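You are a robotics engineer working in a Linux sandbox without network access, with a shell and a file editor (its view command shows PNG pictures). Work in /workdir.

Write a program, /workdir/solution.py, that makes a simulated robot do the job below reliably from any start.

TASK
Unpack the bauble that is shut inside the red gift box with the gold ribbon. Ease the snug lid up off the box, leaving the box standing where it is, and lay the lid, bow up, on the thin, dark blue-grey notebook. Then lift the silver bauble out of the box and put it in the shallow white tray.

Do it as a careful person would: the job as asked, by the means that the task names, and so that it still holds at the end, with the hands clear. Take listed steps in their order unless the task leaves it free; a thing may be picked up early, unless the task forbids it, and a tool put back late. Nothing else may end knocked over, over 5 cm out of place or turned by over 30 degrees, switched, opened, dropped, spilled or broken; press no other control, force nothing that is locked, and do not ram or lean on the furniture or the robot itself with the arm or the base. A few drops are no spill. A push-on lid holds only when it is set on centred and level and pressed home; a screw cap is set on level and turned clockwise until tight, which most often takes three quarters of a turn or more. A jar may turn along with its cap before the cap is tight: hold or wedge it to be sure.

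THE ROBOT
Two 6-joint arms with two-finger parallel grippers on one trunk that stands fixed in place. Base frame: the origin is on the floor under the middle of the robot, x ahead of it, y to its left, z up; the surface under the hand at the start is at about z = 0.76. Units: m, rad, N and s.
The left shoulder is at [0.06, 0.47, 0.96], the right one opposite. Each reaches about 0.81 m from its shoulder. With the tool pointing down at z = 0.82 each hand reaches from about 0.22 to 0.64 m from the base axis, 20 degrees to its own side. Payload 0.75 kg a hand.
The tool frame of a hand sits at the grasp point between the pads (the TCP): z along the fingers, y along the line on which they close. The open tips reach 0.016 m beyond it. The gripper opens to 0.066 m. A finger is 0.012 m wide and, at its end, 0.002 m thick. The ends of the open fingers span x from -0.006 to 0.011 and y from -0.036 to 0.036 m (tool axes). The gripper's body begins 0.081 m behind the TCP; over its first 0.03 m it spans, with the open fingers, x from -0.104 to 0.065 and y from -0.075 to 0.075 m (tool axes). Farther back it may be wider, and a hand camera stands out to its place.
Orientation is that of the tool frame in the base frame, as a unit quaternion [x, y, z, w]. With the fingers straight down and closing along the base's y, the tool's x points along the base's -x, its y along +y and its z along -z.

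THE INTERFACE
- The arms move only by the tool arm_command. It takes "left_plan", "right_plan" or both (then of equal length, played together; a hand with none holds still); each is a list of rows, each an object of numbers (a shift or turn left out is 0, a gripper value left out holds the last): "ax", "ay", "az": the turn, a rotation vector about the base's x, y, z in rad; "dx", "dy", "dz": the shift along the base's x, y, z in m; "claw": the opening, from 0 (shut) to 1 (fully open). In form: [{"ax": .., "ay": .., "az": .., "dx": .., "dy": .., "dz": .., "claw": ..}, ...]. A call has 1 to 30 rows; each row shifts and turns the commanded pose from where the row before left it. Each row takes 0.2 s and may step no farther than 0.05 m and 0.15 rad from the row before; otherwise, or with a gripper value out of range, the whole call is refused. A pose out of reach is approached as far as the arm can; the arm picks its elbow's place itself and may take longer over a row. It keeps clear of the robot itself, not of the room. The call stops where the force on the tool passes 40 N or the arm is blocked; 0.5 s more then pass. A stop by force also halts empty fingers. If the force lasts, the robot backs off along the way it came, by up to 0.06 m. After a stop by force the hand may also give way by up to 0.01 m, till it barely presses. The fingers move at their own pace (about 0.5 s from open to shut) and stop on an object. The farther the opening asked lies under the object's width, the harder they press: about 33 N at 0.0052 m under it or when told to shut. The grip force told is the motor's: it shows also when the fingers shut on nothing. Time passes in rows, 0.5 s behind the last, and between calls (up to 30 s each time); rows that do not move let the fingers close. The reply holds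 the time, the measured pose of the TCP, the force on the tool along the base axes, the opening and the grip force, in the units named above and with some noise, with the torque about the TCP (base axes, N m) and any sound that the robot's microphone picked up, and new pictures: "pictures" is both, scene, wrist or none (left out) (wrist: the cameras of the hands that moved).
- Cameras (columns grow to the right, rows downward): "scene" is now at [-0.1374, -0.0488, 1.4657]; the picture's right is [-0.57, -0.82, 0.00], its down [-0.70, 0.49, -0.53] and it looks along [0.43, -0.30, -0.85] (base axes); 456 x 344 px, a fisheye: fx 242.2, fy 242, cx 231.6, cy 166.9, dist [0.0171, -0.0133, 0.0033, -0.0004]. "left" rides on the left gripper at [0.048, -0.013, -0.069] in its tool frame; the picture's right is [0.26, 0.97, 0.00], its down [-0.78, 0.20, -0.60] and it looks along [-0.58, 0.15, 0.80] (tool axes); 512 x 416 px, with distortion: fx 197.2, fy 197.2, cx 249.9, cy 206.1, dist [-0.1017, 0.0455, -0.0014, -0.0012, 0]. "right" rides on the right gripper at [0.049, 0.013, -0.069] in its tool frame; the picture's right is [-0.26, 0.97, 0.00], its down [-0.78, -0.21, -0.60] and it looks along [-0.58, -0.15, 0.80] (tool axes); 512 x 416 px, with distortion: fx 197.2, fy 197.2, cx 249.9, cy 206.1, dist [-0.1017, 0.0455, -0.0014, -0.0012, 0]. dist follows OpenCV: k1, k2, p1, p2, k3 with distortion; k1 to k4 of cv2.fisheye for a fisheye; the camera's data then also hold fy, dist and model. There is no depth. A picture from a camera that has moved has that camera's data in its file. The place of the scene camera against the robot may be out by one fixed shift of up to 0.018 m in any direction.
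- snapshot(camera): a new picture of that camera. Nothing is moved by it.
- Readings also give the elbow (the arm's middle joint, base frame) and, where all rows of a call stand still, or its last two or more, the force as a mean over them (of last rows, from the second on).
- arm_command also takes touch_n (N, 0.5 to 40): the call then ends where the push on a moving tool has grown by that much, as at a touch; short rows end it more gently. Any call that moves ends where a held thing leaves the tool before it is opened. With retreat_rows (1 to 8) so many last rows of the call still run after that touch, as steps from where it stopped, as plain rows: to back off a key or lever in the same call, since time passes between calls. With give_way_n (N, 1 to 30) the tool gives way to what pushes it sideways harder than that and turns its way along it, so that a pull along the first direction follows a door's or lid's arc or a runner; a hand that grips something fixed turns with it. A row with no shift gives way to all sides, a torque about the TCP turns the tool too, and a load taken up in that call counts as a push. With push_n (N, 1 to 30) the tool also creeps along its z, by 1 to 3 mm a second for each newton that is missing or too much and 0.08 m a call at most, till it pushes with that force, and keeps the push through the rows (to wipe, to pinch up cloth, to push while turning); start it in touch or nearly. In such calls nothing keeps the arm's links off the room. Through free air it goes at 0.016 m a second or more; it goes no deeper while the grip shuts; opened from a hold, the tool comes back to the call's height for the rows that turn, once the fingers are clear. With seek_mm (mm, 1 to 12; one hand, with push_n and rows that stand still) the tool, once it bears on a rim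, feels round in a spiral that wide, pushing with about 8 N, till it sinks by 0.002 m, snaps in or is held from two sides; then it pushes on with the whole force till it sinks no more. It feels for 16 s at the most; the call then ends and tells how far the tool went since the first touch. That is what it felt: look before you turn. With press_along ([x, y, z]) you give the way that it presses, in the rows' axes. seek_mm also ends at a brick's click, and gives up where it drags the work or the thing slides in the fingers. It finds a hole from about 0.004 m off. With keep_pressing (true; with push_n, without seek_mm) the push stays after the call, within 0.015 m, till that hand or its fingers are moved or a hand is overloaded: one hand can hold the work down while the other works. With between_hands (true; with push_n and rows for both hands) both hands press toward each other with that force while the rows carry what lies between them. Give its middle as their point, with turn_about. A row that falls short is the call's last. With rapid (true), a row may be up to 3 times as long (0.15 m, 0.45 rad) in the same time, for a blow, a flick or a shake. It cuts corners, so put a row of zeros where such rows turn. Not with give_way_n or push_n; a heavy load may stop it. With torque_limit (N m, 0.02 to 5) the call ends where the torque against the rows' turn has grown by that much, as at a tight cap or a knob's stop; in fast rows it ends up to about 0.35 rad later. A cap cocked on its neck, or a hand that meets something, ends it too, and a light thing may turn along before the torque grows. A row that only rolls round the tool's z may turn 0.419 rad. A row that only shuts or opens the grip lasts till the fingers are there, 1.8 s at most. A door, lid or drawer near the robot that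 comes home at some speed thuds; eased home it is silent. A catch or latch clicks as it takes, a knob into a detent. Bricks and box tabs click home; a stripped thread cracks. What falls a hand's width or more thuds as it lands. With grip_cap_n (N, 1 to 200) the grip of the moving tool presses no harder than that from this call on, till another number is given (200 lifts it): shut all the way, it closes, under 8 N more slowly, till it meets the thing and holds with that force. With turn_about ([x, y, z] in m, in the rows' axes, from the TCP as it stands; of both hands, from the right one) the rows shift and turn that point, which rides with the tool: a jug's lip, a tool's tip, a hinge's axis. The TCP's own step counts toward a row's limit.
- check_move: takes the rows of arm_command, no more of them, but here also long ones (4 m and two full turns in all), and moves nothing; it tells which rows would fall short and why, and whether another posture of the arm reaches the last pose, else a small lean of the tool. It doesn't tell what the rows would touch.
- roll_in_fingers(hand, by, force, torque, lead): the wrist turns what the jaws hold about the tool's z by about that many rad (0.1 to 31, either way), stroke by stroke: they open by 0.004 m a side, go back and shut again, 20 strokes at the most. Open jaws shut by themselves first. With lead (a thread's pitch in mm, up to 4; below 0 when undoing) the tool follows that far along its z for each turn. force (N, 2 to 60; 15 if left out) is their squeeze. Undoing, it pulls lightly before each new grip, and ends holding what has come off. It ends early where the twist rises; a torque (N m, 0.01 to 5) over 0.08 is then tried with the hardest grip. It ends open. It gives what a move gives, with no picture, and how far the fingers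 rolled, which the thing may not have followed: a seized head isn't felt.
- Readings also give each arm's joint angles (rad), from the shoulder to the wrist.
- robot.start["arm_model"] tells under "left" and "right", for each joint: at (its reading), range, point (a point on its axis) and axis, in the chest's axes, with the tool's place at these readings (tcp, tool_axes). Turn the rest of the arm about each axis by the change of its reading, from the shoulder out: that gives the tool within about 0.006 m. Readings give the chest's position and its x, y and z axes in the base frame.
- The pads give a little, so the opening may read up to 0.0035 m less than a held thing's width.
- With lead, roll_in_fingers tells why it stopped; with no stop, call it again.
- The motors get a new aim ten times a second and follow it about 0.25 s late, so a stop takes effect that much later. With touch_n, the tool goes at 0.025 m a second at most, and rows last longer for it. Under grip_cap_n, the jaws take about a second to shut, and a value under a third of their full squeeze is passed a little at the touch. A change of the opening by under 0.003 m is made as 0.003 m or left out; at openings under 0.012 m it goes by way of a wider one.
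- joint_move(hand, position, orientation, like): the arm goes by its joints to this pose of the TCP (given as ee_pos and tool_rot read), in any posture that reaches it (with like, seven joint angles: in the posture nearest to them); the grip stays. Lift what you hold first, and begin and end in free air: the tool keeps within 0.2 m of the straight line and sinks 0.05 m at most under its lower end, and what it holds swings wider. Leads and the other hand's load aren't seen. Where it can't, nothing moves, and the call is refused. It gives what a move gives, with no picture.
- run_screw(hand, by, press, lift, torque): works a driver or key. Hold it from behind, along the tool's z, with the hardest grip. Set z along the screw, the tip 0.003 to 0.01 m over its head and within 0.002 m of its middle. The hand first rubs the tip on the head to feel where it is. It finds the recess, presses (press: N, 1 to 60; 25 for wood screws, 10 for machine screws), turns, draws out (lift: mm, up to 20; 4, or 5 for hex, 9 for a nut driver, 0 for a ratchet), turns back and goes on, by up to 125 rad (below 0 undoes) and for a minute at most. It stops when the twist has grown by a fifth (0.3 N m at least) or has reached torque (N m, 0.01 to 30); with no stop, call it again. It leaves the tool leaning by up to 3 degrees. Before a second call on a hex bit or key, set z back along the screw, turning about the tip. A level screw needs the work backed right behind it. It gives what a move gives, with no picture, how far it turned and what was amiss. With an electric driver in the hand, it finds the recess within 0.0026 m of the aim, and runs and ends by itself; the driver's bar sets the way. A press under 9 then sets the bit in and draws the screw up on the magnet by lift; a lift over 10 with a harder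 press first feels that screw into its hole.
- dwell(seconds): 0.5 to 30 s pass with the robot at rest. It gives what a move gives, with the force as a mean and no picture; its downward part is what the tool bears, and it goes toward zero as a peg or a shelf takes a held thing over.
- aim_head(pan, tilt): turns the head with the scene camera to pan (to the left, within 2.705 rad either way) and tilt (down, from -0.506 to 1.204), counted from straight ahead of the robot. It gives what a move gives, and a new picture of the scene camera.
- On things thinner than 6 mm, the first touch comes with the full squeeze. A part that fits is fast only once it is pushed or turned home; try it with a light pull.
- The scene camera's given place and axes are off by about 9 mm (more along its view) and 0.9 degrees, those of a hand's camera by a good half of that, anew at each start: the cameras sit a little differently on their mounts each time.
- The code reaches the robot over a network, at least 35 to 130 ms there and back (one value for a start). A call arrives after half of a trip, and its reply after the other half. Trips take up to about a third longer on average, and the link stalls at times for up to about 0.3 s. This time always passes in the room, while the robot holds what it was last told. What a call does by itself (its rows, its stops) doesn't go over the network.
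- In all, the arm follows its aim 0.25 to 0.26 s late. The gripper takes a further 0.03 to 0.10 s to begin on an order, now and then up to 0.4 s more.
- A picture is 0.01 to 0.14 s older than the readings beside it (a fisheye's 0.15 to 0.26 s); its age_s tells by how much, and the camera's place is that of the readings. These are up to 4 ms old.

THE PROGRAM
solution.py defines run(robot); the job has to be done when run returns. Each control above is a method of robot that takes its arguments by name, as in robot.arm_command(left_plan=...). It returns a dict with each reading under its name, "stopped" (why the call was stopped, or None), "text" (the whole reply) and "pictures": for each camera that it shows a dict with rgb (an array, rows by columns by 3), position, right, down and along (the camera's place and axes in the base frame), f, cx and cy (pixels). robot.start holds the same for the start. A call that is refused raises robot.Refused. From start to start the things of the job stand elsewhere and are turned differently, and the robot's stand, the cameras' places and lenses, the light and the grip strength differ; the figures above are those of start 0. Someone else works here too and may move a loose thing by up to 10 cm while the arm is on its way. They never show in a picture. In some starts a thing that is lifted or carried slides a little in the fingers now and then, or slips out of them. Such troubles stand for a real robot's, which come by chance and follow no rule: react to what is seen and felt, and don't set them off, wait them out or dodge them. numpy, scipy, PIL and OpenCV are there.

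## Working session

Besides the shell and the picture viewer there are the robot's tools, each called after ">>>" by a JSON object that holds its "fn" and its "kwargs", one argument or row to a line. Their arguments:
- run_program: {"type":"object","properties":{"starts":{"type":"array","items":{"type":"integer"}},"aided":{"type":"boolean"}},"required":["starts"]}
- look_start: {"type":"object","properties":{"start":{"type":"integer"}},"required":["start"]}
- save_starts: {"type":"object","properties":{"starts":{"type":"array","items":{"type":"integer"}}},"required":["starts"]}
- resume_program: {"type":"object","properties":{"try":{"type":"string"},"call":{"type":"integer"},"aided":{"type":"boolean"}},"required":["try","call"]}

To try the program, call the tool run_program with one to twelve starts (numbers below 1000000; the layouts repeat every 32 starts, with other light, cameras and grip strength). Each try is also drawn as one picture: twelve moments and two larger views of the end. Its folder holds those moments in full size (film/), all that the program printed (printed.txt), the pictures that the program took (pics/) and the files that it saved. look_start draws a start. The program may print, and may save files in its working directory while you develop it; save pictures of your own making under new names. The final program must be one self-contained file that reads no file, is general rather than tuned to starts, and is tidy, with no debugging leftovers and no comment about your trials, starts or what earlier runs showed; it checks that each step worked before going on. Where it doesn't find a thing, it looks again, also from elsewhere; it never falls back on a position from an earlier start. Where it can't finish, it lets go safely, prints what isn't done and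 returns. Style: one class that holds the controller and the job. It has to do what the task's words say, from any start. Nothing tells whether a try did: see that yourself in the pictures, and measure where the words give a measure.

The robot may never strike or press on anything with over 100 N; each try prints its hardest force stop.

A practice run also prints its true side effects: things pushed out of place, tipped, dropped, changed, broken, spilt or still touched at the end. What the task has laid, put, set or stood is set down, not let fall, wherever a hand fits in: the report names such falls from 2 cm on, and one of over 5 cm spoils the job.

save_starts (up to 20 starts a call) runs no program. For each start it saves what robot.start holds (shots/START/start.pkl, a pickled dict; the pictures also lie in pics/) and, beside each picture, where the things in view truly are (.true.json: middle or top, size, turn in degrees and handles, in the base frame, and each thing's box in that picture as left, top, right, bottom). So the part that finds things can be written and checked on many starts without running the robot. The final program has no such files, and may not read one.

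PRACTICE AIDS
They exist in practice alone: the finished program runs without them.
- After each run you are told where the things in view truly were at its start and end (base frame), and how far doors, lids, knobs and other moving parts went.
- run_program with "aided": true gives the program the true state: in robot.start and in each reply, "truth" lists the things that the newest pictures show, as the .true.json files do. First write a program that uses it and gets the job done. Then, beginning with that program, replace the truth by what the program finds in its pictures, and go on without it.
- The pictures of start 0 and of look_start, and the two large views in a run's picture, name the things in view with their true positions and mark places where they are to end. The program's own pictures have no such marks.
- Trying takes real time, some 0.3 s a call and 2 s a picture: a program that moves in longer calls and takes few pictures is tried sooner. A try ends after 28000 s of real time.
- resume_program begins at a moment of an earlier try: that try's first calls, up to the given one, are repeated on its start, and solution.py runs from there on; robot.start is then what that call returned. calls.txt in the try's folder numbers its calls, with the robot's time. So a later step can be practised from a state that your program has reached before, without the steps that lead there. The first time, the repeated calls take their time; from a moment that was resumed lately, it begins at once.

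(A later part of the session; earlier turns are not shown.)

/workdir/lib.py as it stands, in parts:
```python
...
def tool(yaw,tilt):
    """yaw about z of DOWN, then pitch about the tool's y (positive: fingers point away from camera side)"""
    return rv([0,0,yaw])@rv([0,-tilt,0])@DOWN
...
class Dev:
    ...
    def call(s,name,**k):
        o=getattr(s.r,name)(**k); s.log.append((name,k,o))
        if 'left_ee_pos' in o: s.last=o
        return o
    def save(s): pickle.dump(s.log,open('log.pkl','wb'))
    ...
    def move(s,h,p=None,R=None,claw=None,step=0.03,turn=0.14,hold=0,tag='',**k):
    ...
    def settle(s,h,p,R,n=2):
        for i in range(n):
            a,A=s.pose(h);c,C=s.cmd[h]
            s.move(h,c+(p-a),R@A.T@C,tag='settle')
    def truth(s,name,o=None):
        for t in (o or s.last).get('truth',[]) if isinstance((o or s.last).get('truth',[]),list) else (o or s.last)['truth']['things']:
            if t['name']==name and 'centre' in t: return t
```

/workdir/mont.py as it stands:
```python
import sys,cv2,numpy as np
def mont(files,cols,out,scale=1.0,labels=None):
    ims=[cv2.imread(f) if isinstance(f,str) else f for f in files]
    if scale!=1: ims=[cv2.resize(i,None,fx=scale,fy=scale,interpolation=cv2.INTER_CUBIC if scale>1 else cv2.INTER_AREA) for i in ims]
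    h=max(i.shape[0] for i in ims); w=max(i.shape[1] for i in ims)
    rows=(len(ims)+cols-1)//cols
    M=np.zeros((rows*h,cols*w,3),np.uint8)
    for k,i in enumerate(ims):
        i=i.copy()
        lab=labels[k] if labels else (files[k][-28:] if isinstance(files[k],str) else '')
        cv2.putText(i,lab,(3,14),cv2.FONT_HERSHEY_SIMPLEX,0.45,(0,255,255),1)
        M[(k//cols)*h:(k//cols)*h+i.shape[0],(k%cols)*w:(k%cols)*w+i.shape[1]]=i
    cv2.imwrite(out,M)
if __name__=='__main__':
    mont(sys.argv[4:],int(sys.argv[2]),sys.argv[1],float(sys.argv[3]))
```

```bash
cd /workdir; P=runs/004_start1/pics; python3 mont.py v/a.png 4 0.9 $P/002_right.png $P/005_left.png $P/005_scene.png $P/008_right.png $P/009_left.png $P/012_left.png $P/012_scene.png $P/013_right.png $P/014_left.png $P/015_left.png $P/023_left.png $P/024_right.png; python3 - <<'E'
import pickle
L=pickle.load(open('runs/004_start1/log.pkl','rb'))
for i in (17,18,19):
    print(L[i][1]['left_plan'][0],len(L[i][1]['left_plan']));print('\n'.join(l for l in L[i][2]['text'].split('\n') if not l.startswith(('right','chest'))))
print(L[13][2].keys(), L[12][2].keys())
E
```

```text
{'dx': -0.0004499999999999921, 'dy': 0.007775000000000001, 'dz': 0.023399999999999976, 'ax': 0.006487202681619, 'ay': -0.0024873369165273624, 'az': 0.0016888448953298698} 4
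t: 21.0
left_ee_pos: [0.379, 0.0017, 0.9829]
left_tool_rot: [0.692, -0.686, 0.152, 0.163]
left_contact_force: [-1.2, -0.6, -7.9]
left_torque: [-0.28, -0.15, 0.1]
left_gripper_width: 0.0658
left_grasp_force: 0.0
left_joint angles: [0.871, 0.518, 0.0, 1.148, 0.325, 1.15, 2.363]
left_elbow: [0.1889, 0.3169, 1.191]
left joints allow a turn about the tool's z of: [5.411, -0.698]
head pan, tilt: [0.0, 0.902]
{'dx': 0.0, 'dy': 0.0, 'dz': 0.0, 'ax': 0.03266304577865164, 'ay': -0.032663045778651645, 'az': -0.12791885336515865} 12
t: 23.6
left_ee_pos: [0.3794, 0.0043, 1.0048]
left_tool_rot: [-0.196, 0.978, -0.048, -0.045]
left_contact_force: [-6.4, 9.0, -1.2]
left_torque: [-0.39, -0.13, 0.08]
left_gripper_width: 0.0658
left_grasp_force: 0.1
left_joint angles: [0.927, 0.93, 0.0, 0.262, 0.129, 1.899, 1.365]
left_elbow: [0.226, 0.2487, 1.0921]
left hand out of reach, approached as far as the arm can: row 10 (row 10: the arm is stretched; short by 0.002 m and 0.14 rad)
left joints allow a turn about the tool's z of: [4.363, -1.571]
head pan, tilt: [0.0, 0.902]
{'dx': 0.0, 'dy': 0.0, 'dz': 0.0, 'ax': -0.03266304577865164, 'ay': -0.032663045778651645, 'az': -0.12791885336515865} 12
t: 26.6
left_ee_pos: [0.3796, 0.0026, 0.9876]
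left_tool_rot: [0.553, 0.806, -0.206, 0.052]
left_contact_force: [16.8, -18.7, 3.5]
left_torque: [0.15, -0.02, -0.03]
left_gripper_width: 0.0658
left_grasp_force: 0.0
left_joint angles: [0.841, 0.623, 0.0, 0.948, 0.382, 1.379, -0.401]
left_elbow: [0.2089, 0.3039, 1.1691]
left joints allow a turn about the tool's z of: [2.618, -3.316]
head pan, tilt: [0.0, 0.902]
dict_keys(['stopped', 'text', 'taken', 'truth', 'pictures']) dict_keys(['stopped', 'text', 't', 'left_ee_pos', 'left_tool_rot', 'left_contact_force', 'left_mean force', 'left_torque', 'left_gripper_width', 'left_grasp_force', 'left_joint angles', 'left_elbow', 'right_ee_pos', 'right_tool_rot', 'right_contact_force', 'right_mean force', 'right_torque', 'right_gripper_width', 'right_grasp_force', 'right_joint angles', 'right_elbow', "left joints allow a turn about the tool's z of", 'chest position', 'chest axes', 'head pan, tilt', 'truth', 'pictures'])
```

View /workdir/v/a.png

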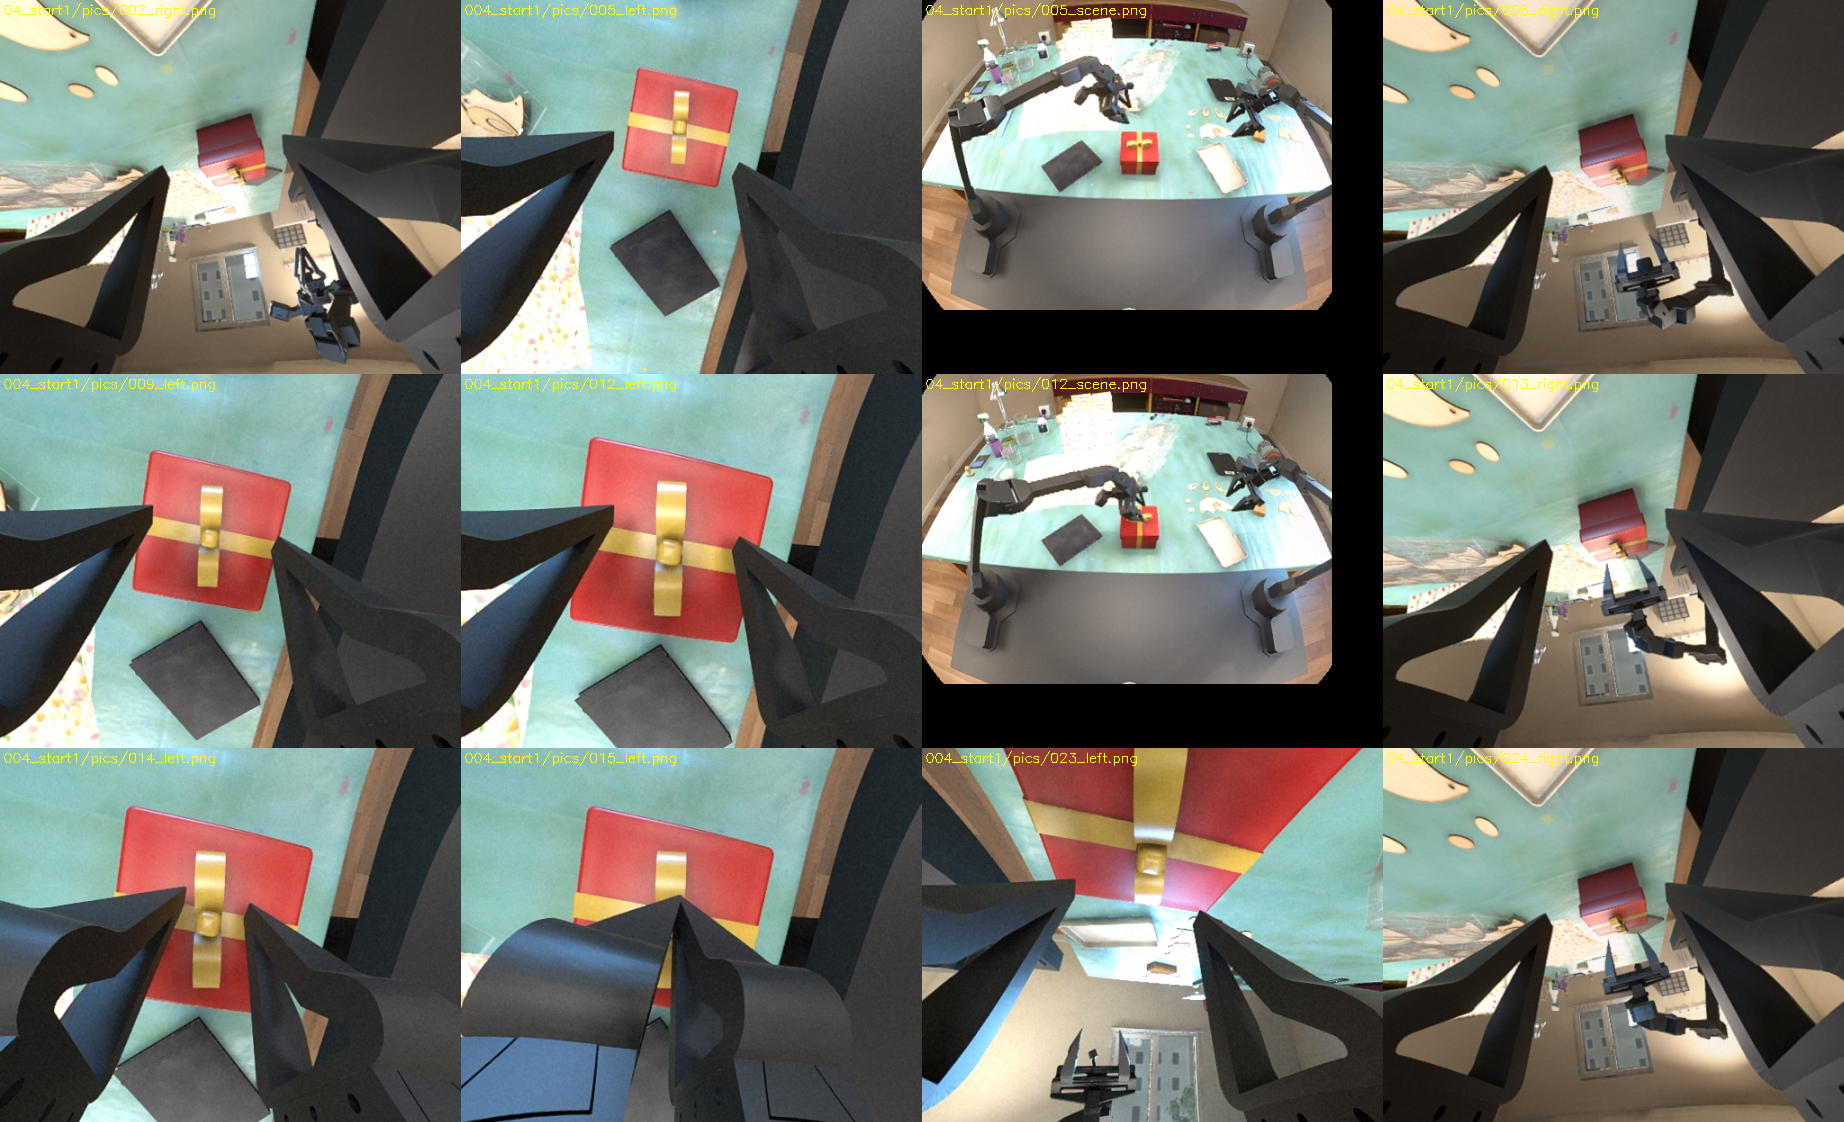

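```bash
cd /workdir; cat > e2.py <<'E'
def run(robot):
    D=Dev(robot)
    def tr(o=None):
        for n in ('box lid','gift box','bauble','silver bauble'):
            t=D.truth(n,o)
            if t: print('     ',n,t['centre'],t['yaw'],t['tilt'],end='')
        print()
    try:
        lid=np.array(D.truth('box lid')['centre']); k=np.array([lid[0],lid[1],0.873])
        D.call('aim_head',pan=0.0,tilt=0.9)
        D.move('right',[0.36,-0.26,0.88],tool(np.pi/2,0.6),pictures='wrist')
        R=tool(np.pi/2,-0.5)
        g=k-0.008*R[:,2]
        D.move('left',k+[0,0.05,0.15],R)
        D.move('left',g-0.04*R[:,2],R)
        D.settle('left',g-0.04*R[:,2],R,1)
        D.move('left',D.cmd['left'][0]+0.04*R[:,2],step=0.01,claw=0.6)
        D.settle('left',g,R,2)
        D.move('left',pictures='wrist');D.call('snapshot',camera='right')
        D.move('left',claw=0.0,hold=3,pictures='wrist');tr()
        for i in range(10):
            D.move('left',D.cmd['left'][0]+[0,0,0.006],step=0.001,hold=2,pictures='wrist' if i%3 else 'both');tr()
            if i%3==0: D.call('snapshot',camera='right')
        D.call('dwell',seconds=5)
        D.move('left',pictures='both');tr();D.call('snapshot',camera='right')
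        print(D.last['truth'])
    finally: D.save()
E
cat lib.py e2.py > solution.py
```

```text
(no output)
```

>>> {"fn": "run_program", "kwargs": {
  "starts": [1],
  "aided": true
}}

```text
start 1: the program ran to its end; ended at 46 s after 28 calls; force stops 0; side effects: gift box lid is still touched; picture: runs/005_start1/film.png
truly, at the start (base frame, m): box lid middle [0.38, -0.028, 0.857], turned -90.0 degrees; notebook middle [0.352, 0.243, 0.766], turned -47.0 degrees; weighing tray top [0.349, -0.375, 0.764], turned -159.0 degrees; gift box middle [0.38, -0.028, 0.808], turned -90.0 degrees; weighing tray middle [0.349, -0.375, 0.77], turned -159.0 degrees; wooden oval middle [0.52, -0.268, 0.761], turned -80.0 degrees; wooden oval middle [0.575, -0.263, 0.761], turned -40.0 degrees
truly, at the end (base frame, m): box lid middle [0.379, -0.031, 0.899], turned -95.0 degrees; notebook middle [0.352, 0.243, 0.766], turned -47.0 degrees; weighing tray top [0.349, -0.375, 0.764], turned -159.0 degrees; gift box middle [0.376, -0.029, 0.808], turned -95.0 degrees; weighing tray middle [0.349, -0.375, 0.77], turned -159.0 degrees; wooden oval middle [0.52, -0.268, 0.761], turned -80.0 degrees; wooden oval middle [0.575, -0.263, 0.761], turned -40.0 degrees; wooden umbrella middle [0.561, -0.399, 0.761], turned -82.0 degrees; wooden raindrop middle [0.68, -0.308, 0.761], turned -50.0 degrees; craft kit in cellophane middle [0.77, 0.027, 0.785], turned -120.0 degrees; wooden raindrop middle [0.685, -0.448, 0.761], turned 10.0 degrees; craft kit in cellophane middle [0.802, -0.043, 0.776], turned -121.0 degrees; sanding block middle [0.55, -0.638, 0.775], turned -20.0 degrees
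8.5] T=[-0.33, -0.18, 0.13] w=0.0154 g=25.1 stop=None
      box lid [0.377, -0.03, 0.89] -95.0 2      gift box [0.376, -0.029, 0.808] -95.0 0
 24  t=39.3 left p=[ 0.3796 -0.0246  0.9171] err=[ -2.8      3.5814 -21.5859] rerr=[3.1 1.1 0.2] F=[1.4, -4.1, -8.0] T=[-0.33, -0.19, 0.13] w=0.0154 g=25.1 stop=None
      box lid [0.378, -0.031, 0.896] -95.0 2      gift box [0.376, -0.029, 0.808] -95.0 0
 27  t=45.8 left p=[ 0.3803 -0.0251  0.9201] err=[ -2.1      3.0814 -18.5859] rerr=[2.8 0.9 0.2] F=[3.8, -5.3, -6.3] T=[-0.19, -0.11, 0.09] w=0.0154 g=25.1 stop=None
      box lid [0.379, -0.031, 0.899] -95.0 1      gift box [0.376, -0.029, 0.808] -95.0 0
[{'name': 'box lid', 'centre': [0.379, -0.031, 0.899], 'size': [0.139, 0.139, 0.052], 'yaw': -95.0, 'tilt': 1, 'foot_top_z': [0.871, 0.928]}, {'name': 'notebook', 'centre': [0.352, 0.243, 0.766], 'size': [0.21, 0.148, 0.012], 'yaw': -47.0, 'tilt': 0, 'foot_top_z': [0.76, 0.772]}, {'name': 'weighing tray', 'top': [0.349, -0.375, 0.764], 'size': [0.219, 0.129], 'yaw': -159.0}, {'name': 'gift box', 'centre': [0.376, -0.029, 0.808], 'size': [0.131, 0.131, 0.097], 'yaw': -95.0, 'tilt': 0, 'foot_top_z': [0.76, 0.857]}, {'name': 'weighing tray', 'centre': [0.349, -0.375, 0.77], 'size': [0.225, 0.135, 0.02], 'yaw': -159.0, 'tilt': 0, 'foot_top_z': [0.76, 0.78]}, {'name': 'wooden oval', 'centre': [0.52, -0.268, 0.761], 'size': [0.033, 0.022, 0.003], 'yaw': -80.0, 'tilt': 0, 'foot_top_z': [0.76, 0.763]}, {'name': 'wooden oval', 'centre': [0.575, -0.263, 0.761], 'size': [0.033, 0.022, 0.003], 'yaw': -40.0, 'tilt': 0, 'foot_top_z': [0.76, 0.763]}, {'name': 'wooden umbrella', 'centre': [0.561, -0.399, 0.761], 'size': [0.191, 0.107, 0.003], 'yaw': -82.0, 'tilt': 0, 'foot_top_z': [0.76, 0.763]}, {'name': 'wooden raindrop', 'centre': [0.68, -0.308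, 0.761], 'size': [0.075, 0.034, 0.003], 'yaw': -50.0, 'tilt': 0, 'foot_top_z': [0.76, 0.763]}, {'name': 'craft kit in cellophane', 'centre': [0.77, 0.027, 0.785], 'size': [0.168, 0.33, 0.036], 'yaw': -120.0, 'tilt': 1, 'foot_top_z': [0.764, 0.805]}, {'name': 'wooden raindrop', 'centre': [0.685, -0.448, 0.761], 'size': [0.075, 0.034, 0.003], 'yaw': 10.0, 'tilt': 0, 'foot_top_z': [0.76, 0.763]}, {'name': 'craft kit in cellophane', 'centre': [0.802, -0.043, 0.776], 'size': [0.168, 0.33, 0.031], 'yaw': -121.0, 'tilt': 1, 'foot_top_z': [0.759, 0.793]}, {'name': 'sanding block', 'centre': [0.55, -0.638, 0.775], 'size': [0.11, 0.062, 0.03], 'yaw': -20.0, 'tilt': 0, 'foot_top_z': [0.76, 0.79]}]
```

```bash
cd /workdir; cut -c1-220 runs/005_start1/printed.txt | head -32; ls runs/005_start1/pics/*.png | tr '\n' ' '
```

```text
  2  t=4.3 right p=[ 0.3592 -0.2612  0.8873] err=[-0.8 -1.2  7.3] rerr=[0.3 0.2 0.6] F=[0.5, 0.5, 4.7] T=[-0.16, -0.31, -0.13] w=0.0661 g=0.1 stop=None
  3  t=7.3 left p=[0.3781 0.0233 1.0259] err=[-1.9  1.3  2.9] rerr=[ 1.6 -0.6  0.1] F=[-1.9, 1.8, 2.2] T=[0.16, 0.26, -0.16] w=0.0661 g=0.1 stop=None
  4  t=8.7 left p=[ 0.3806 -0.0008  0.9206] err=[0.6    4.1876 5.476 ] rerr=[ 1.6 -0.6  0.6] F=[2.8, -2.7, 4.7] T=[0.3, 0.18, -0.14] w=0.0661 g=0.1 stop=None
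  5 settle t=9.5 left p=[ 0.3775 -0.0065  0.915 ] err=[-1.9     2.6751  5.3521] rerr=[ 1.7 -0.4  0.4] F=[-0.5, 1.0, 3.6] T=[0.21, 0.12, -0.11] w=0.0661 g=0.0 stop=None
  6  t=10.9 left p=[ 0.3769 -0.0226  0.8778] err=[-2.5     5.7522  3.2554] rerr=[ 1.5 -0.2  0.5] F=[-10.7, 14.7, 4.1] T=[0.36, 0.25, -0.23] w=0.04 g=0.4 stop=None
  7 settle t=11.7 left p=[ 0.3801 -0.0259  0.8781] err=[-2.4     4.0168  1.3347] rerr=[ 1.2 -0.2  0.4] F=[-11.7, 15.6, 0.9] T=[-0.21, -0.08, 0.08] w=0.04 g=0.4 stop=None
  8 settle t=12.5 left p=[ 0.3801 -0.0255  0.878 ] err=[-2.3     2.6814 -0.6859] rerr=[ 1.2 -0.2  0.2] F=[-8.0, 9.8, 1.9] T=[-0.3, -0.25, 0.16] w=0.0398 g=0.0 stop=None
  9  t=13.3 left p=[ 0.3798 -0.0251  0.8778] err=[-2.6     3.0814 -0.8859] rerr=[ 1.3 -0.1  0.2] F=[-7.8, 8.7, -0.3] T=[-0.28, -0.23, 0.12] w=0.04 g=0.1 stop=None
 11  t=15.0 left p=[ 0.3796 -0.0244  0.8781] err=[-2.8     3.7814 -0.5859] rerr=[1.5 0.1 0.4] F=[-1.5, 4.7, 1.5] T=[0.16, 0.34, -0.15] w=0.0154 g=24.7 stop=None
      box lid [0.378, -0.031, 0.857] -95.0 1      gift box [0.378, -0.032, 0.808] -95.0 0
 12  t=17.4 left p=[ 0.3796 -0.0242  0.8781] err=[-2.8     3.9814 -6.5859] rerr=[1.6 0.2 0.6] F=[-5.9, 6.6, -2.2] T=[-0.4, -0.14, 0.17] w=0.0154 g=25.3 stop=None
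      box lid [0.378, -0.031, 0.857] -95.0 1      gift box [0.378, -0.032, 0.808] -95.0 0
 14  t=19.9 left p=[ 0.3788 -0.0229  0.8787] err=[ -3.6      5.2814 -11.9859] rerr=[2.3 0.4 0.3] F=[-5.9, 6.0, -4.5] T=[-0.33, -0.21, 0.14] w=0.0154 g=25.2 stop=None
      box lid [0.377, -0.029, 0.858] -95.0 1      gift box [0.377, -0.03, 0.808] -95.0 0
 15  t=22.3 left p=[ 0.3792 -0.0234  0.8821] err=[ -3.2      4.7814 -14.5859] rerr=[2.4 0.5 0.3] F=[-0.9, 1.8, -4.9] T=[-0.29, -0.19, 0.15] w=0.0154 g=25.1 stop=None
      box lid [0.377, -0.03, 0.862] -95.0 1      gift box [0.377, -0.03, 0.808] -95.0 0
 16  t=24.7 left p=[ 0.3797 -0.0238  0.8861] err=[ -2.7      4.3814 -16.5859] rerr=[2.6 0.6 0.2] F=[-4.7, 6.2, -6.3] T=[-0.31, -0.21, 0.13] w=0.0154 g=24.9 stop=None
      box lid [0.378, -0.03, 0.866] -95.0 1      gift box [0.377, -0.03, 0.808] -95.0 0
 18  t=27.2 left p=[ 0.3785 -0.0227  0.8871] err=[ -3.9      5.4814 -21.5859] rerr=[3.1 1.1 0.2] F=[-1.2, 0.7, -8.0] T=[-0.3, -0.17, 0.12] w=0.0154 g=25.0 stop=None
      box lid [0.377, -0.029, 0.866] -95.0 2      gift box [0.377, -0.029, 0.808] -95.0 0
 19  t=29.6 left p=[ 0.3785 -0.0227  0.8914] err=[ -3.9      5.4814 -23.2859] rerr=[3.1 1.2 0.3] F=[-0.3, 0.5, -8.9] T=[-0.32, -0.17, 0.11] w=0.0154 g=25.1 stop=None
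      box lid [0.376, -0.029, 0.871] -95.0 2      gift box [0.376, -0.029, 0.808] -95.0 0
 20  t=32.0 left p=[ 0.3791 -0.0235  0.8974] err=[ -3.3      4.6814 -23.2859] rerr=[3.1 1.2 0.3] F=[0.4, -0.6, -8.2] T=[-0.3, -0.18, 0.18] w=0.0154 g=25.2 stop=None
      box lid [0.377, -0.03, 0.877] -95.0 2      gift box [0.376, -0.029, 0.808] -95.0 0
 22  t=34.5 left p=[ 0.379  -0.0237  0.9045] err=[ -3.4      4.4814 -22.1859] rerr=[3.1 1.2 0.3] F=[-0.1, 0.0, -8.5] T=[-0.29, -0.17, 0.14] w=0.0154 g=25.4 stop=None
      box lid [0.377, -0.03, 0.884] -95.0 2      gift box [0.376, -0.029, 0.808] -95.0 0
 23  t=36.9 left p=[ 0.3794 -0.024   0.9107] err=[ -3.       4.1814 -21.9859] rerr=[3.1 1.2 0.3] F=[-0.3, -0.4, -8.5] T=[-0.33, -0.18, 0.13] w=0.0154 g=25.1 stop=None
      box lid [0.377, -0.03, 0.89] -95.0 2      gift box [0.376, -0.029, 0.808] -95.0 0
 24  t=39.3 left p=[ 0.3796 -0.0246  0.9171] err=[ -2.8      3.5814 -21.5859] rerr=[3.1 1.1 0.2] F=[1.4, -4.1, -8.0] T=[-0.33, -0.19, 0.13] w=0.0154 g=25.1 stop=None
      box lid [0.378, -0.031, 0.896] -95.0 2      gift box [0.376, -0.029, 0.808] -95.0 0
 27  t=45.8 left p=[ 0.3803 -0.0251  0.9201] err=[ -2.1      3.0814 -18.5859] rerr=[2.8 0.9 0.2] F=[3.8, -5.3, -6.3] T=[-0.19, -0.11, 0.09] w=0.0154 g=25.1 stop=None
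      box lid [0.379, -0.031, 0.899] -95.0 1      gift box [0.376, -0.029, 0.808] -95.0 0
runs/005_start1/pics/000_left.png runs/005_start1/pics/000_right.png runs/005_start1/pics/000_scene.png runs/005_start1/pics/001_scene.png runs/005_start1/pics/002_right.png runs/005_start1/pics/011_left.png runs/005_start1/pics/012_right.png runs/005_start1/pics/013_left.png runs/005_start1/pics/014_left.png runs/005_start1/pics/014_scene.png runs/005_start1/pics/015_right.png runs/005_start1/pics/016_left.png runs/005_start1/pics/017_left.png runs/005_start1/pics/018_left.png runs/005_start1/pics/018_scene.png runs/005_start1/pics/019_right.png runs/005_start1/pics/020_left.png runs/005_start1/pics/021_left.png runs/005_start1/pics/022_left.png runs/005_start1/pics/022_scene.png runs/005_start1/pics/023_right.png runs/005_start1/pics/024_left.png runs/005_start1/pics/025_left.png runs/005_start1/pics/026_left.png runs/005_start1/pics/026_scene.png runs/005_start1/pics/027_right.png runs/005_start1/pics/030_left.png runs/005_start1/pics/030_scene.png runs/005_start1/pics/031_right.png 
```

```bash
cd /workdir; python3 - <<'E'
import cv2
from mont import mont
P='runs/005_start1/pics/'
r=lambda n:cv2.resize(cv2.imread(P+n+'_right.png')[::-1,::-1][130:338,120:376],None,fx=2,fy=2,interpolation=cv2.INTER_CUBIC)
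mont([P+'011_left.png',P+'013_left.png',P+'030_left.png',r('012'),r('023'),r('031')],3,'v/a.png',1.1)
E
```

```text
(no output)
```

View /workdir/v/a.png

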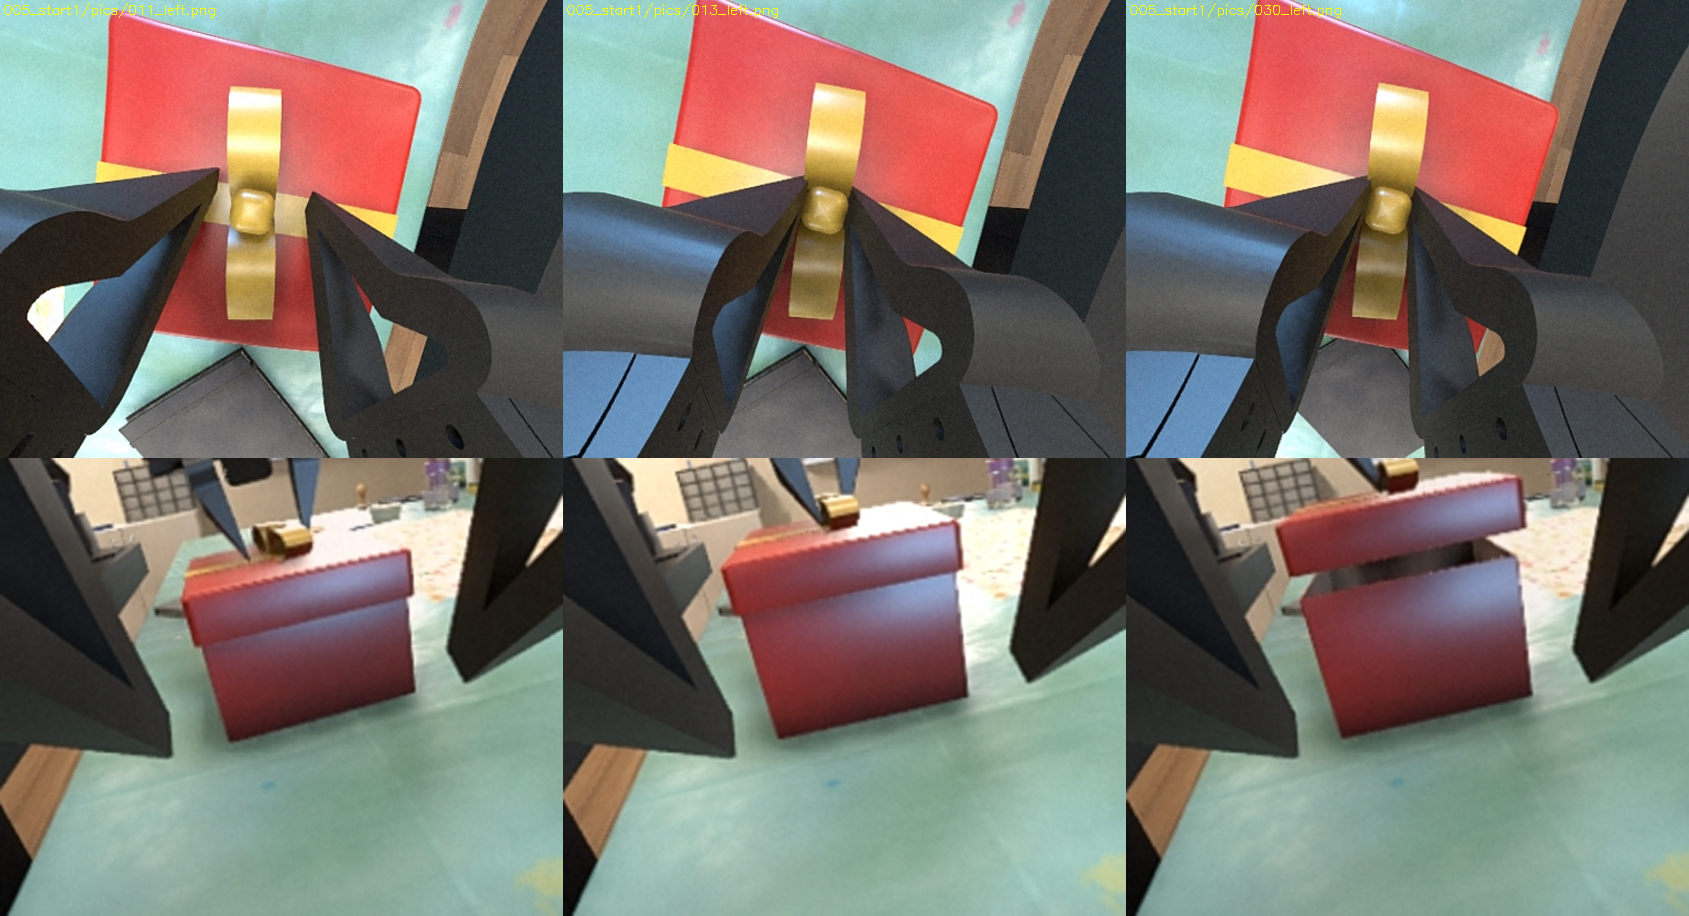

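```bash
cd /workdir; cat > e3.py <<'E'
def run(robot):
    D=Dev(robot)
    def tr(o=None):
        for t in (o or D.last)['truth']:
            if any(w in t['name'] for w in ('box','bauble')): print('     ',t['name'],t.get('centre'),t.get('size'),t.get('yaw'),t.get('tilt'),end='')
        print()
    try:
        nb=np.array(D.truth('notebook')['centre']); bx=np.array(D.truth('gift box')['centre'])
        R=tool(np.pi/2,-0.5)
        D.move('left',D.cmd['left'][0]+[0,0,0.04],step=0.01)
        D.move('left',[nb[0],nb[1],0.95],step=0.02,pictures='both');tr()
        D.move('left',[nb[0],nb[1],0.85],step=0.015,pictures='wrist');tr()
        for i in range(5):
            D.move('left',D.cmd['left'][0]-[0,0,0.008],step=0.002,hold=2,pictures='wrist');tr()
        D.move('left',claw=0.6,hold=2,pictures='wrist');tr()
        D.move('left',D.cmd['left'][0]+[0,0.05,0.15],step=0.02,pictures='both');tr()
        D.move('right',[0.36,-0.26,1.0])
        R=tool(np.pi/4,0.0)
        D.move('right',[0.36,-0.26,1.0],R)
        D.move('right',bx+[-0.02,-0.03,0.14],tool(np.pi/4,0.1),pictures='both');tr()
        D.move('right',bx+[-0.0,-0.0,0.09],tool(np.pi/4,0.1),pictures='both');tr()
        D.move('right',bx+[-0.05,-0.08,0.16],tool(np.pi/4,0.1));tr()
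        D.move('right',bx+[-0.05,-0.08,0.16],tool(-np.pi/4,0.0));tr()
        D.move('right',bx+[-0.0,-0.02,0.14],tool(-np.pi/2,-0.3),pictures='both');tr()
        D.move('right',bx+[-0.0,-0.0,0.09],tool(-np.pi/2,-0.3),pictures='both');tr()
        print([t for t in D.last['truth'] if not t['name'].startswith(('wood','craft'))])
    finally: D.save()
E
cat lib.py e3.py > solution.py
```

```text
(no output)
```

>>> {"fn": "resume_program", "kwargs": {
  "try": "005_start1",
  "call": 27,
  "aided": true
}}

```text
start 1: the program ran to its end; ended at 81 s after 18 calls; force stops 0; side effects: none; picture: runs/006_start1/film.png
truly, at the start (base frame, m): box lid middle [0.38, -0.028, 0.857], turned -90.0 degrees; notebook middle [0.352, 0.243, 0.766], turned -47.0 degrees; weighing tray top [0.349, -0.375, 0.764], turned -159.0 degrees; gift box middle [0.38, -0.028, 0.808], turned -90.0 degrees; weighing tray middle [0.349, -0.375, 0.77], turned -159.0 degrees; wooden oval middle [0.52, -0.268, 0.761], turned -80.0 degrees; wooden oval middle [0.575, -0.263, 0.761], turned -40.0 degrees
truly, at the end (base frame, m): box lid middle [0.352, 0.237, 0.798], turned -96.0 degrees; notebook middle [0.352, 0.243, 0.766], turned -47.0 degrees; bauble middle [0.377, -0.028, 0.794], turned -93.0 degrees; weighing tray top [0.349, -0.375, 0.764], turned -159.0 degrees; gift box middle [0.376, -0.029, 0.808], turned -95.0 degrees; weighing tray middle [0.349, -0.375, 0.77], turned -159.0 degrees; craft kit in cellophane middle [0.77, 0.027, 0.785], turned -120.0 degrees; craft kit in cellophane middle [0.802, -0.043, 0.776], turned -121.0 degrees; wooden umbrella middle [0.561, -0.399, 0.761], turned -82.0 degrees; tissue paper sheet middle [0.716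, 0.356, 0.763], its own corners [[0.485, 0.544, 0.761], [0.59, 0.086, 0.768], [0.989, 0.178, 0.767], [0.883, 0.636, 0.766]], 100% lying open
 0.3289 -0.1056  0.9532] err=[  2.9   3.4 -14.8] rerr=[-1.8  0.9 -0.1] F=[9.2, 14.2, -0.9] T=[0.42, -0.17, -0.04] w=0.0661 g=0.2 stop=None
      box lid [0.352, 0.237, 0.798] [0.139, 0.139, 0.052] -96.0 0      bauble [0.377, -0.028, 0.794] [0.06, 0.06, 0.06] -93.0 2      gift box [0.376, -0.029, 0.808] [0.131, 0.131, 0.097] -95.0 0
 16  t=77.8 right p=[ 0.326  -0.1109  0.9654] err=[ 0.  -1.9 -2.6] rerr=[-1.2  0.4  0.7] F=[-10.0, -13.4, -4.0] T=[0.35, -0.17, 0.04] w=0.0661 g=0.0 stop=None
      box lid [0.352, 0.237, 0.798] [0.139, 0.139, 0.052] -96.0 0      bauble [0.377, -0.028, 0.794] [0.06, 0.06, 0.06] -93.0 2      gift box [0.376, -0.029, 0.808] [0.131, 0.131, 0.097] -95.0 0
 17  t=79.5 right p=[ 0.3749 -0.052   0.9457] err=[-1.1 -3.  -2.3] rerr=[-1.4  0.8  0.9] F=[-9.9, -11.0, -1.3] T=[-0.33, 0.15, 0.09] w=0.0661 g=0.0 stop=None
      box lid [0.352, 0.237, 0.798] [0.139, 0.139, 0.052] -96.0 0      bauble [0.377, -0.028, 0.794] [0.06, 0.06, 0.06] -93.0 2      gift box [0.376, -0.029, 0.808] [0.131, 0.131, 0.097] -95.0 0
 18  t=80.6 right p=[ 0.3767 -0.0316  0.8985] err=[ 0.7 -2.6  0.5] rerr=[-0.8  0.5  0.6] F=[1.4, 0.5, 5.0] T=[-0.34, 0.15, 0.14] w=0.0661 g=0.1 stop=None
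      box lid [0.352, 0.237, 0.798] [0.139, 0.139, 0.052] -96.0 0      bauble [0.377, -0.028, 0.794] [0.06, 0.06, 0.06] -93.0 2      gift box [0.376, -0.029, 0.808] [0.131, 0.131, 0.097] -95.0 0
[{'name': 'box lid', 'centre': [0.352, 0.237, 0.798], 'size': [0.139, 0.139, 0.052], 'yaw': -96.0, 'tilt': 0, 'foot_top_z': [0.772, 0.824]}, {'name': 'notebook', 'centre': [0.352, 0.243, 0.766], 'size': [0.21, 0.148, 0.012], 'yaw': -47.0, 'tilt': 0, 'foot_top_z': [0.76, 0.772]}, {'name': 'bauble', 'centre': [0.377, -0.028, 0.794], 'size': [0.06, 0.06, 0.06], 'yaw': -93.0, 'tilt': 2, 'foot_top_z': [0.763, 0.825]}, {'name': 'weighing tray', 'top': [0.349, -0.375, 0.764], 'size': [0.219, 0.129], 'yaw': -159.0}, {'name': 'gift box', 'centre': [0.376, -0.029, 0.808], 'size': [0.131, 0.131, 0.097], 'yaw': -95.0, 'tilt': 0, 'foot_top_z': [0.76, 0.857]}, {'name': 'weighing tray', 'centre': [0.349, -0.375, 0.77], 'size': [0.225, 0.135, 0.02], 'yaw': -159.0, 'tilt': 0, 'foot_top_z': [0.76, 0.78]}, {'name': 'tissue paper sheet', 'centre': [0.716, 0.356, 0.763], 'corners': [[0.989, 0.178, 0.767], [0.883, 0.636, 0.766], [0.485, 0.544, 0.761], [0.59, 0.086, 0.768]], 'top_z': 0.772, 'own_corners': [[0.485, 0.544, 0.761], [0.59, 0.086, 0.768], [0.989, 0.178, 0.767], [0.883, 0.636, 0.766]], 'lies_open': 1.0}]
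```

```bash
cd /workdir; cut -c1-200 runs/006_start1/printed.txt | head -22 | sed 's/\[0.139, 0.139, 0.052\]//; s/gift box.*//'; ls runs/006_start1/pics/*.png | xargs -n1 basename | tr '\n' ' '; python3 mont.py v/a.png 3 1.15 $(ls runs/006_start1/pics/*right.png | tail -4) $(ls runs/006_start1/pics/*scene.png | tail -5 | head -1)  $(ls runs/006_start1/pics/*left.png | tail -2 | head -1)
```

```text
  1  t=47.5 left p=[ 0.3815 -0.0264  0.9563] err=[ 1.4 -1.5 -3.7] rerr=[ 0.3  0.3 -0. ] F=[0.4, -1.3, -9.4] T=[-0.36, -0.18, 0.12] w=0.0154 g=25.1 stop=None
  2  t=50.9 left p=[0.354  0.2386 0.9694] err=[ 2.  -4.4 19.4] rerr=[-1.3 -0.5  0.1] F=[12.0, -7.8, -1.6] T=[0.04, -0.41, 0.16] w=0.0154 g=24.9 stop=None
      box lid [0.353, 0.236, 0.947]  -95.0 1      bauble [0.377, -0.028, 0.794] [0.06, 0.06, 0.06] -93.0 2      
  3  t=52.9 left p=[0.3536 0.2396 0.8798] err=[ 1.6 -3.4 29.8] rerr=[-2.1 -1.6 -0. ] F=[2.5, -0.1, 5.7] T=[0.05, 0.35, -0.2] w=0.0154 g=25.2 stop=None
      box lid [0.352, 0.237, 0.858]  -96.0 2      bauble [0.377, -0.028, 0.794] [0.06, 0.06, 0.06] -93.0 2      
  4  t=54.9 left p=[0.3527 0.2394 0.8707] err=[ 0.7 -3.6 28.7] rerr=[-2.1 -1.4 -0.1] F=[2.5, -0.4, 6.8] T=[0.04, 0.33, -0.25] w=0.0154 g=24.8 stop=None
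      box lid [0.351, 0.237, 0.849]  -96.0 2      bauble [0.377, -0.028, 0.794] [0.06, 0.06, 0.06] -93.0 2      
  5  t=56.9 left p=[0.3525 0.2397 0.8634] err=[ 0.5 -3.3 29.4] rerr=[-2.1 -1.4 -0.1] F=[1.5, -0.5, 6.3] T=[0.02, 0.34, -0.28] w=0.0154 g=25.0 stop=None
      box lid [0.35, 0.237, 0.841]  -96.0 2      bauble [0.377, -0.028, 0.794] [0.06, 0.06, 0.06] -93.0 2      
  6  t=58.9 left p=[0.3533 0.2404 0.8561] err=[ 1.3 -2.6 30.1] rerr=[-2.1 -1.4 -0.1] F=[2.3, -1.1, 6.0] T=[0.01, 0.3, -0.24] w=0.0154 g=24.9 stop=None
      box lid [0.351, 0.238, 0.834]  -96.0 2      bauble [0.377, -0.028, 0.794] [0.06, 0.06, 0.06] -93.0 2      
  7  t=60.9 left p=[0.3531 0.2404 0.8472] err=[ 1.1 -2.6 29.2] rerr=[-2.1 -1.4 -0.1] F=[1.7, -0.8, 5.7] T=[0.01, 0.32, -0.23] w=0.0154 g=25.4 stop=None
      box lid [0.351, 0.238, 0.825]  -96.0 2      bauble [0.377, -0.028, 0.794] [0.06, 0.06, 0.06] -93.0 2      
  8  t=63.0 left p=[0.3534 0.2402 0.8397] err=[ 1.4 -2.8 29.7] rerr=[-2.1 -1.4 -0.1] F=[2.8, -1.3, 6.2] T=[-0.01, 0.3, -0.26] w=0.0154 g=25.1 stop=None
      box lid [0.351, 0.238, 0.817]  -96.0 2      bauble [0.377, -0.028, 0.794] [0.06, 0.06, 0.06] -93.0 2      
  9  t=64.3 left p=[0.3535 0.2406 0.8393] err=[ 1.5 -2.4 29.3] rerr=[-2.  -1.4  0.3] F=[2.8, -0.4, 4.3] T=[-0.07, 0.35, -0.14] w=0.0392 g=0.0 stop=None
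      box lid [0.352, 0.237, 0.798]  -96.0 0      bauble [0.377, -0.028, 0.794] [0.06, 0.06, 0.06] -93.0 2      
 10  t=66.5 left p=[0.3506 0.2886 0.9769] err=[-1.4 -4.4 16.9] rerr=[-1.6  0.1  0.1] F=[0.8, -1.8, -8.7] T=[-0.13, -0.3, 0.22] w=0.0392 g=0.1 stop=None
      box lid [0.352, 0.237, 0.798]  -96.0 0      bauble [0.377, -0.028, 0.794] [0.06, 0.06, 0.06] -93.0 2      
 11  t=68.0 right p=[ 0.3604 -0.2604  0.9856] err=[  0.4  -0.4 -14.4] rerr=[-0.4  1.5 -0.3] F=[1.7, 0.5, -8.3] T=[0.08, -0.21, -0.21] w=0.0661 g=0.1 stop=None
 12  t=70.2 right p=[ 0.3591 -0.2621  0.9987] err=[-0.9 -2.1 -1.3] rerr=[-0.1 -0.   0. ] F=[-11.0, -7.3, -6.0] T=[0.25, -0.26, 0.01] w=0.0661 g=0.1 stop=None
 13  t=72.2 right p=[ 0.3567 -0.0622  0.9455] err=[ 0.7 -3.2 -2.5] rerr=[-0.6  0.3 -0. ] F=[-10.2, -15.3, -3.4] T=[0.33, -0.11, -0.02] w=0.0661 g=0.1 stop=None
035_left.png 035_scene.png 037_left.png 037_scene.png 038_left.png 039_left.png 040_left.png 042_left.png 043_left.png 044_left.png 046_left.png 047_left.png 047_scene.png 050_right.png 050_scene.png 051_right.png 051_scene.png 054_right.png 054_scene.png 055_right.png 055_scene.png 
```

View /workdir/v/a.png

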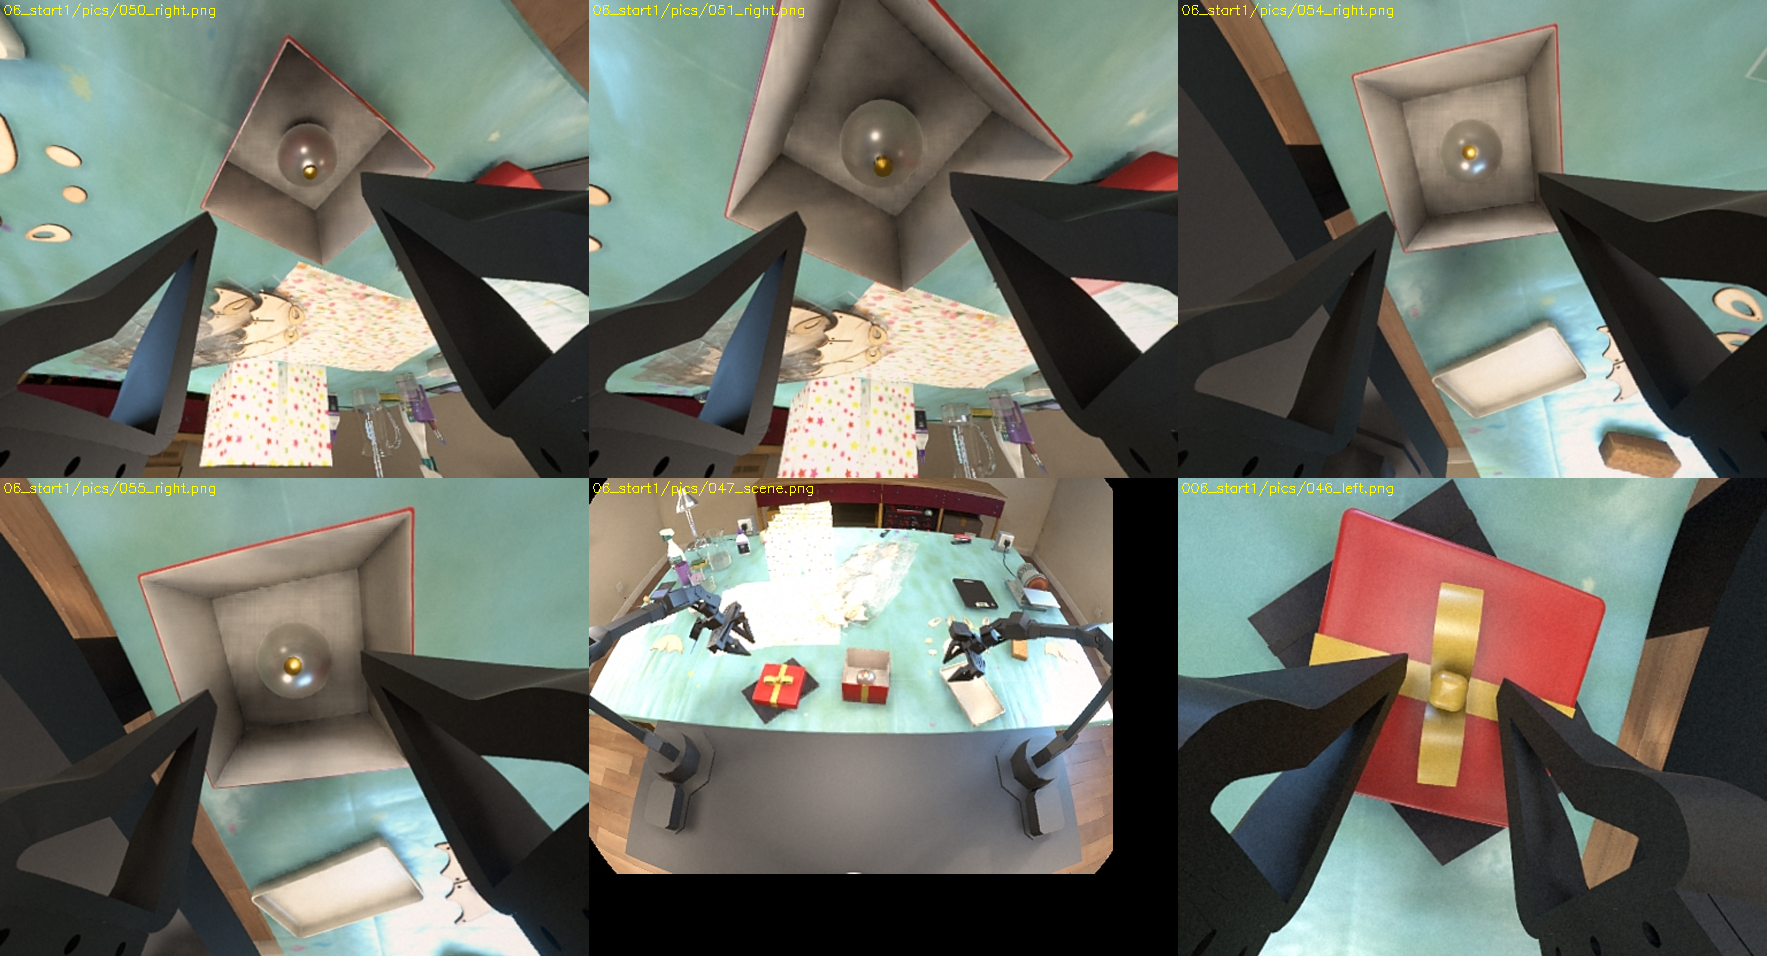

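```bash
cd /workdir; cat > e4.py <<'E'
def run(robot):
    D=Dev(robot)
    def tr(o=None):
        for t in (o or D.last)['truth']:
            if any(w in t['name'] for w in ('box','bauble')): print('     ',t['name'],t.get('centre'),t.get('yaw'),t.get('tilt'),end='')
        print()
    try:
        D.move('left',D.cmd['left'][0]+[0,0,0.018],step=0.002);tr()
        D.move('left',D.cmd['left'][0]+[0,0,0.016],step=0.008);tr()
        for i in range(4): D.move('left');tr()
        D.move('left',pictures='wrist');tr()
        D.move('left',D.cmd['left'][0]+[0,0,0.03],step=0.03,pictures='wrist');tr()
        for i in range(8): D.move('left',pictures='wrist');tr()
    finally: D.save()
E
cat lib.py e4.py > solution.py
```

```text
(no output)
```

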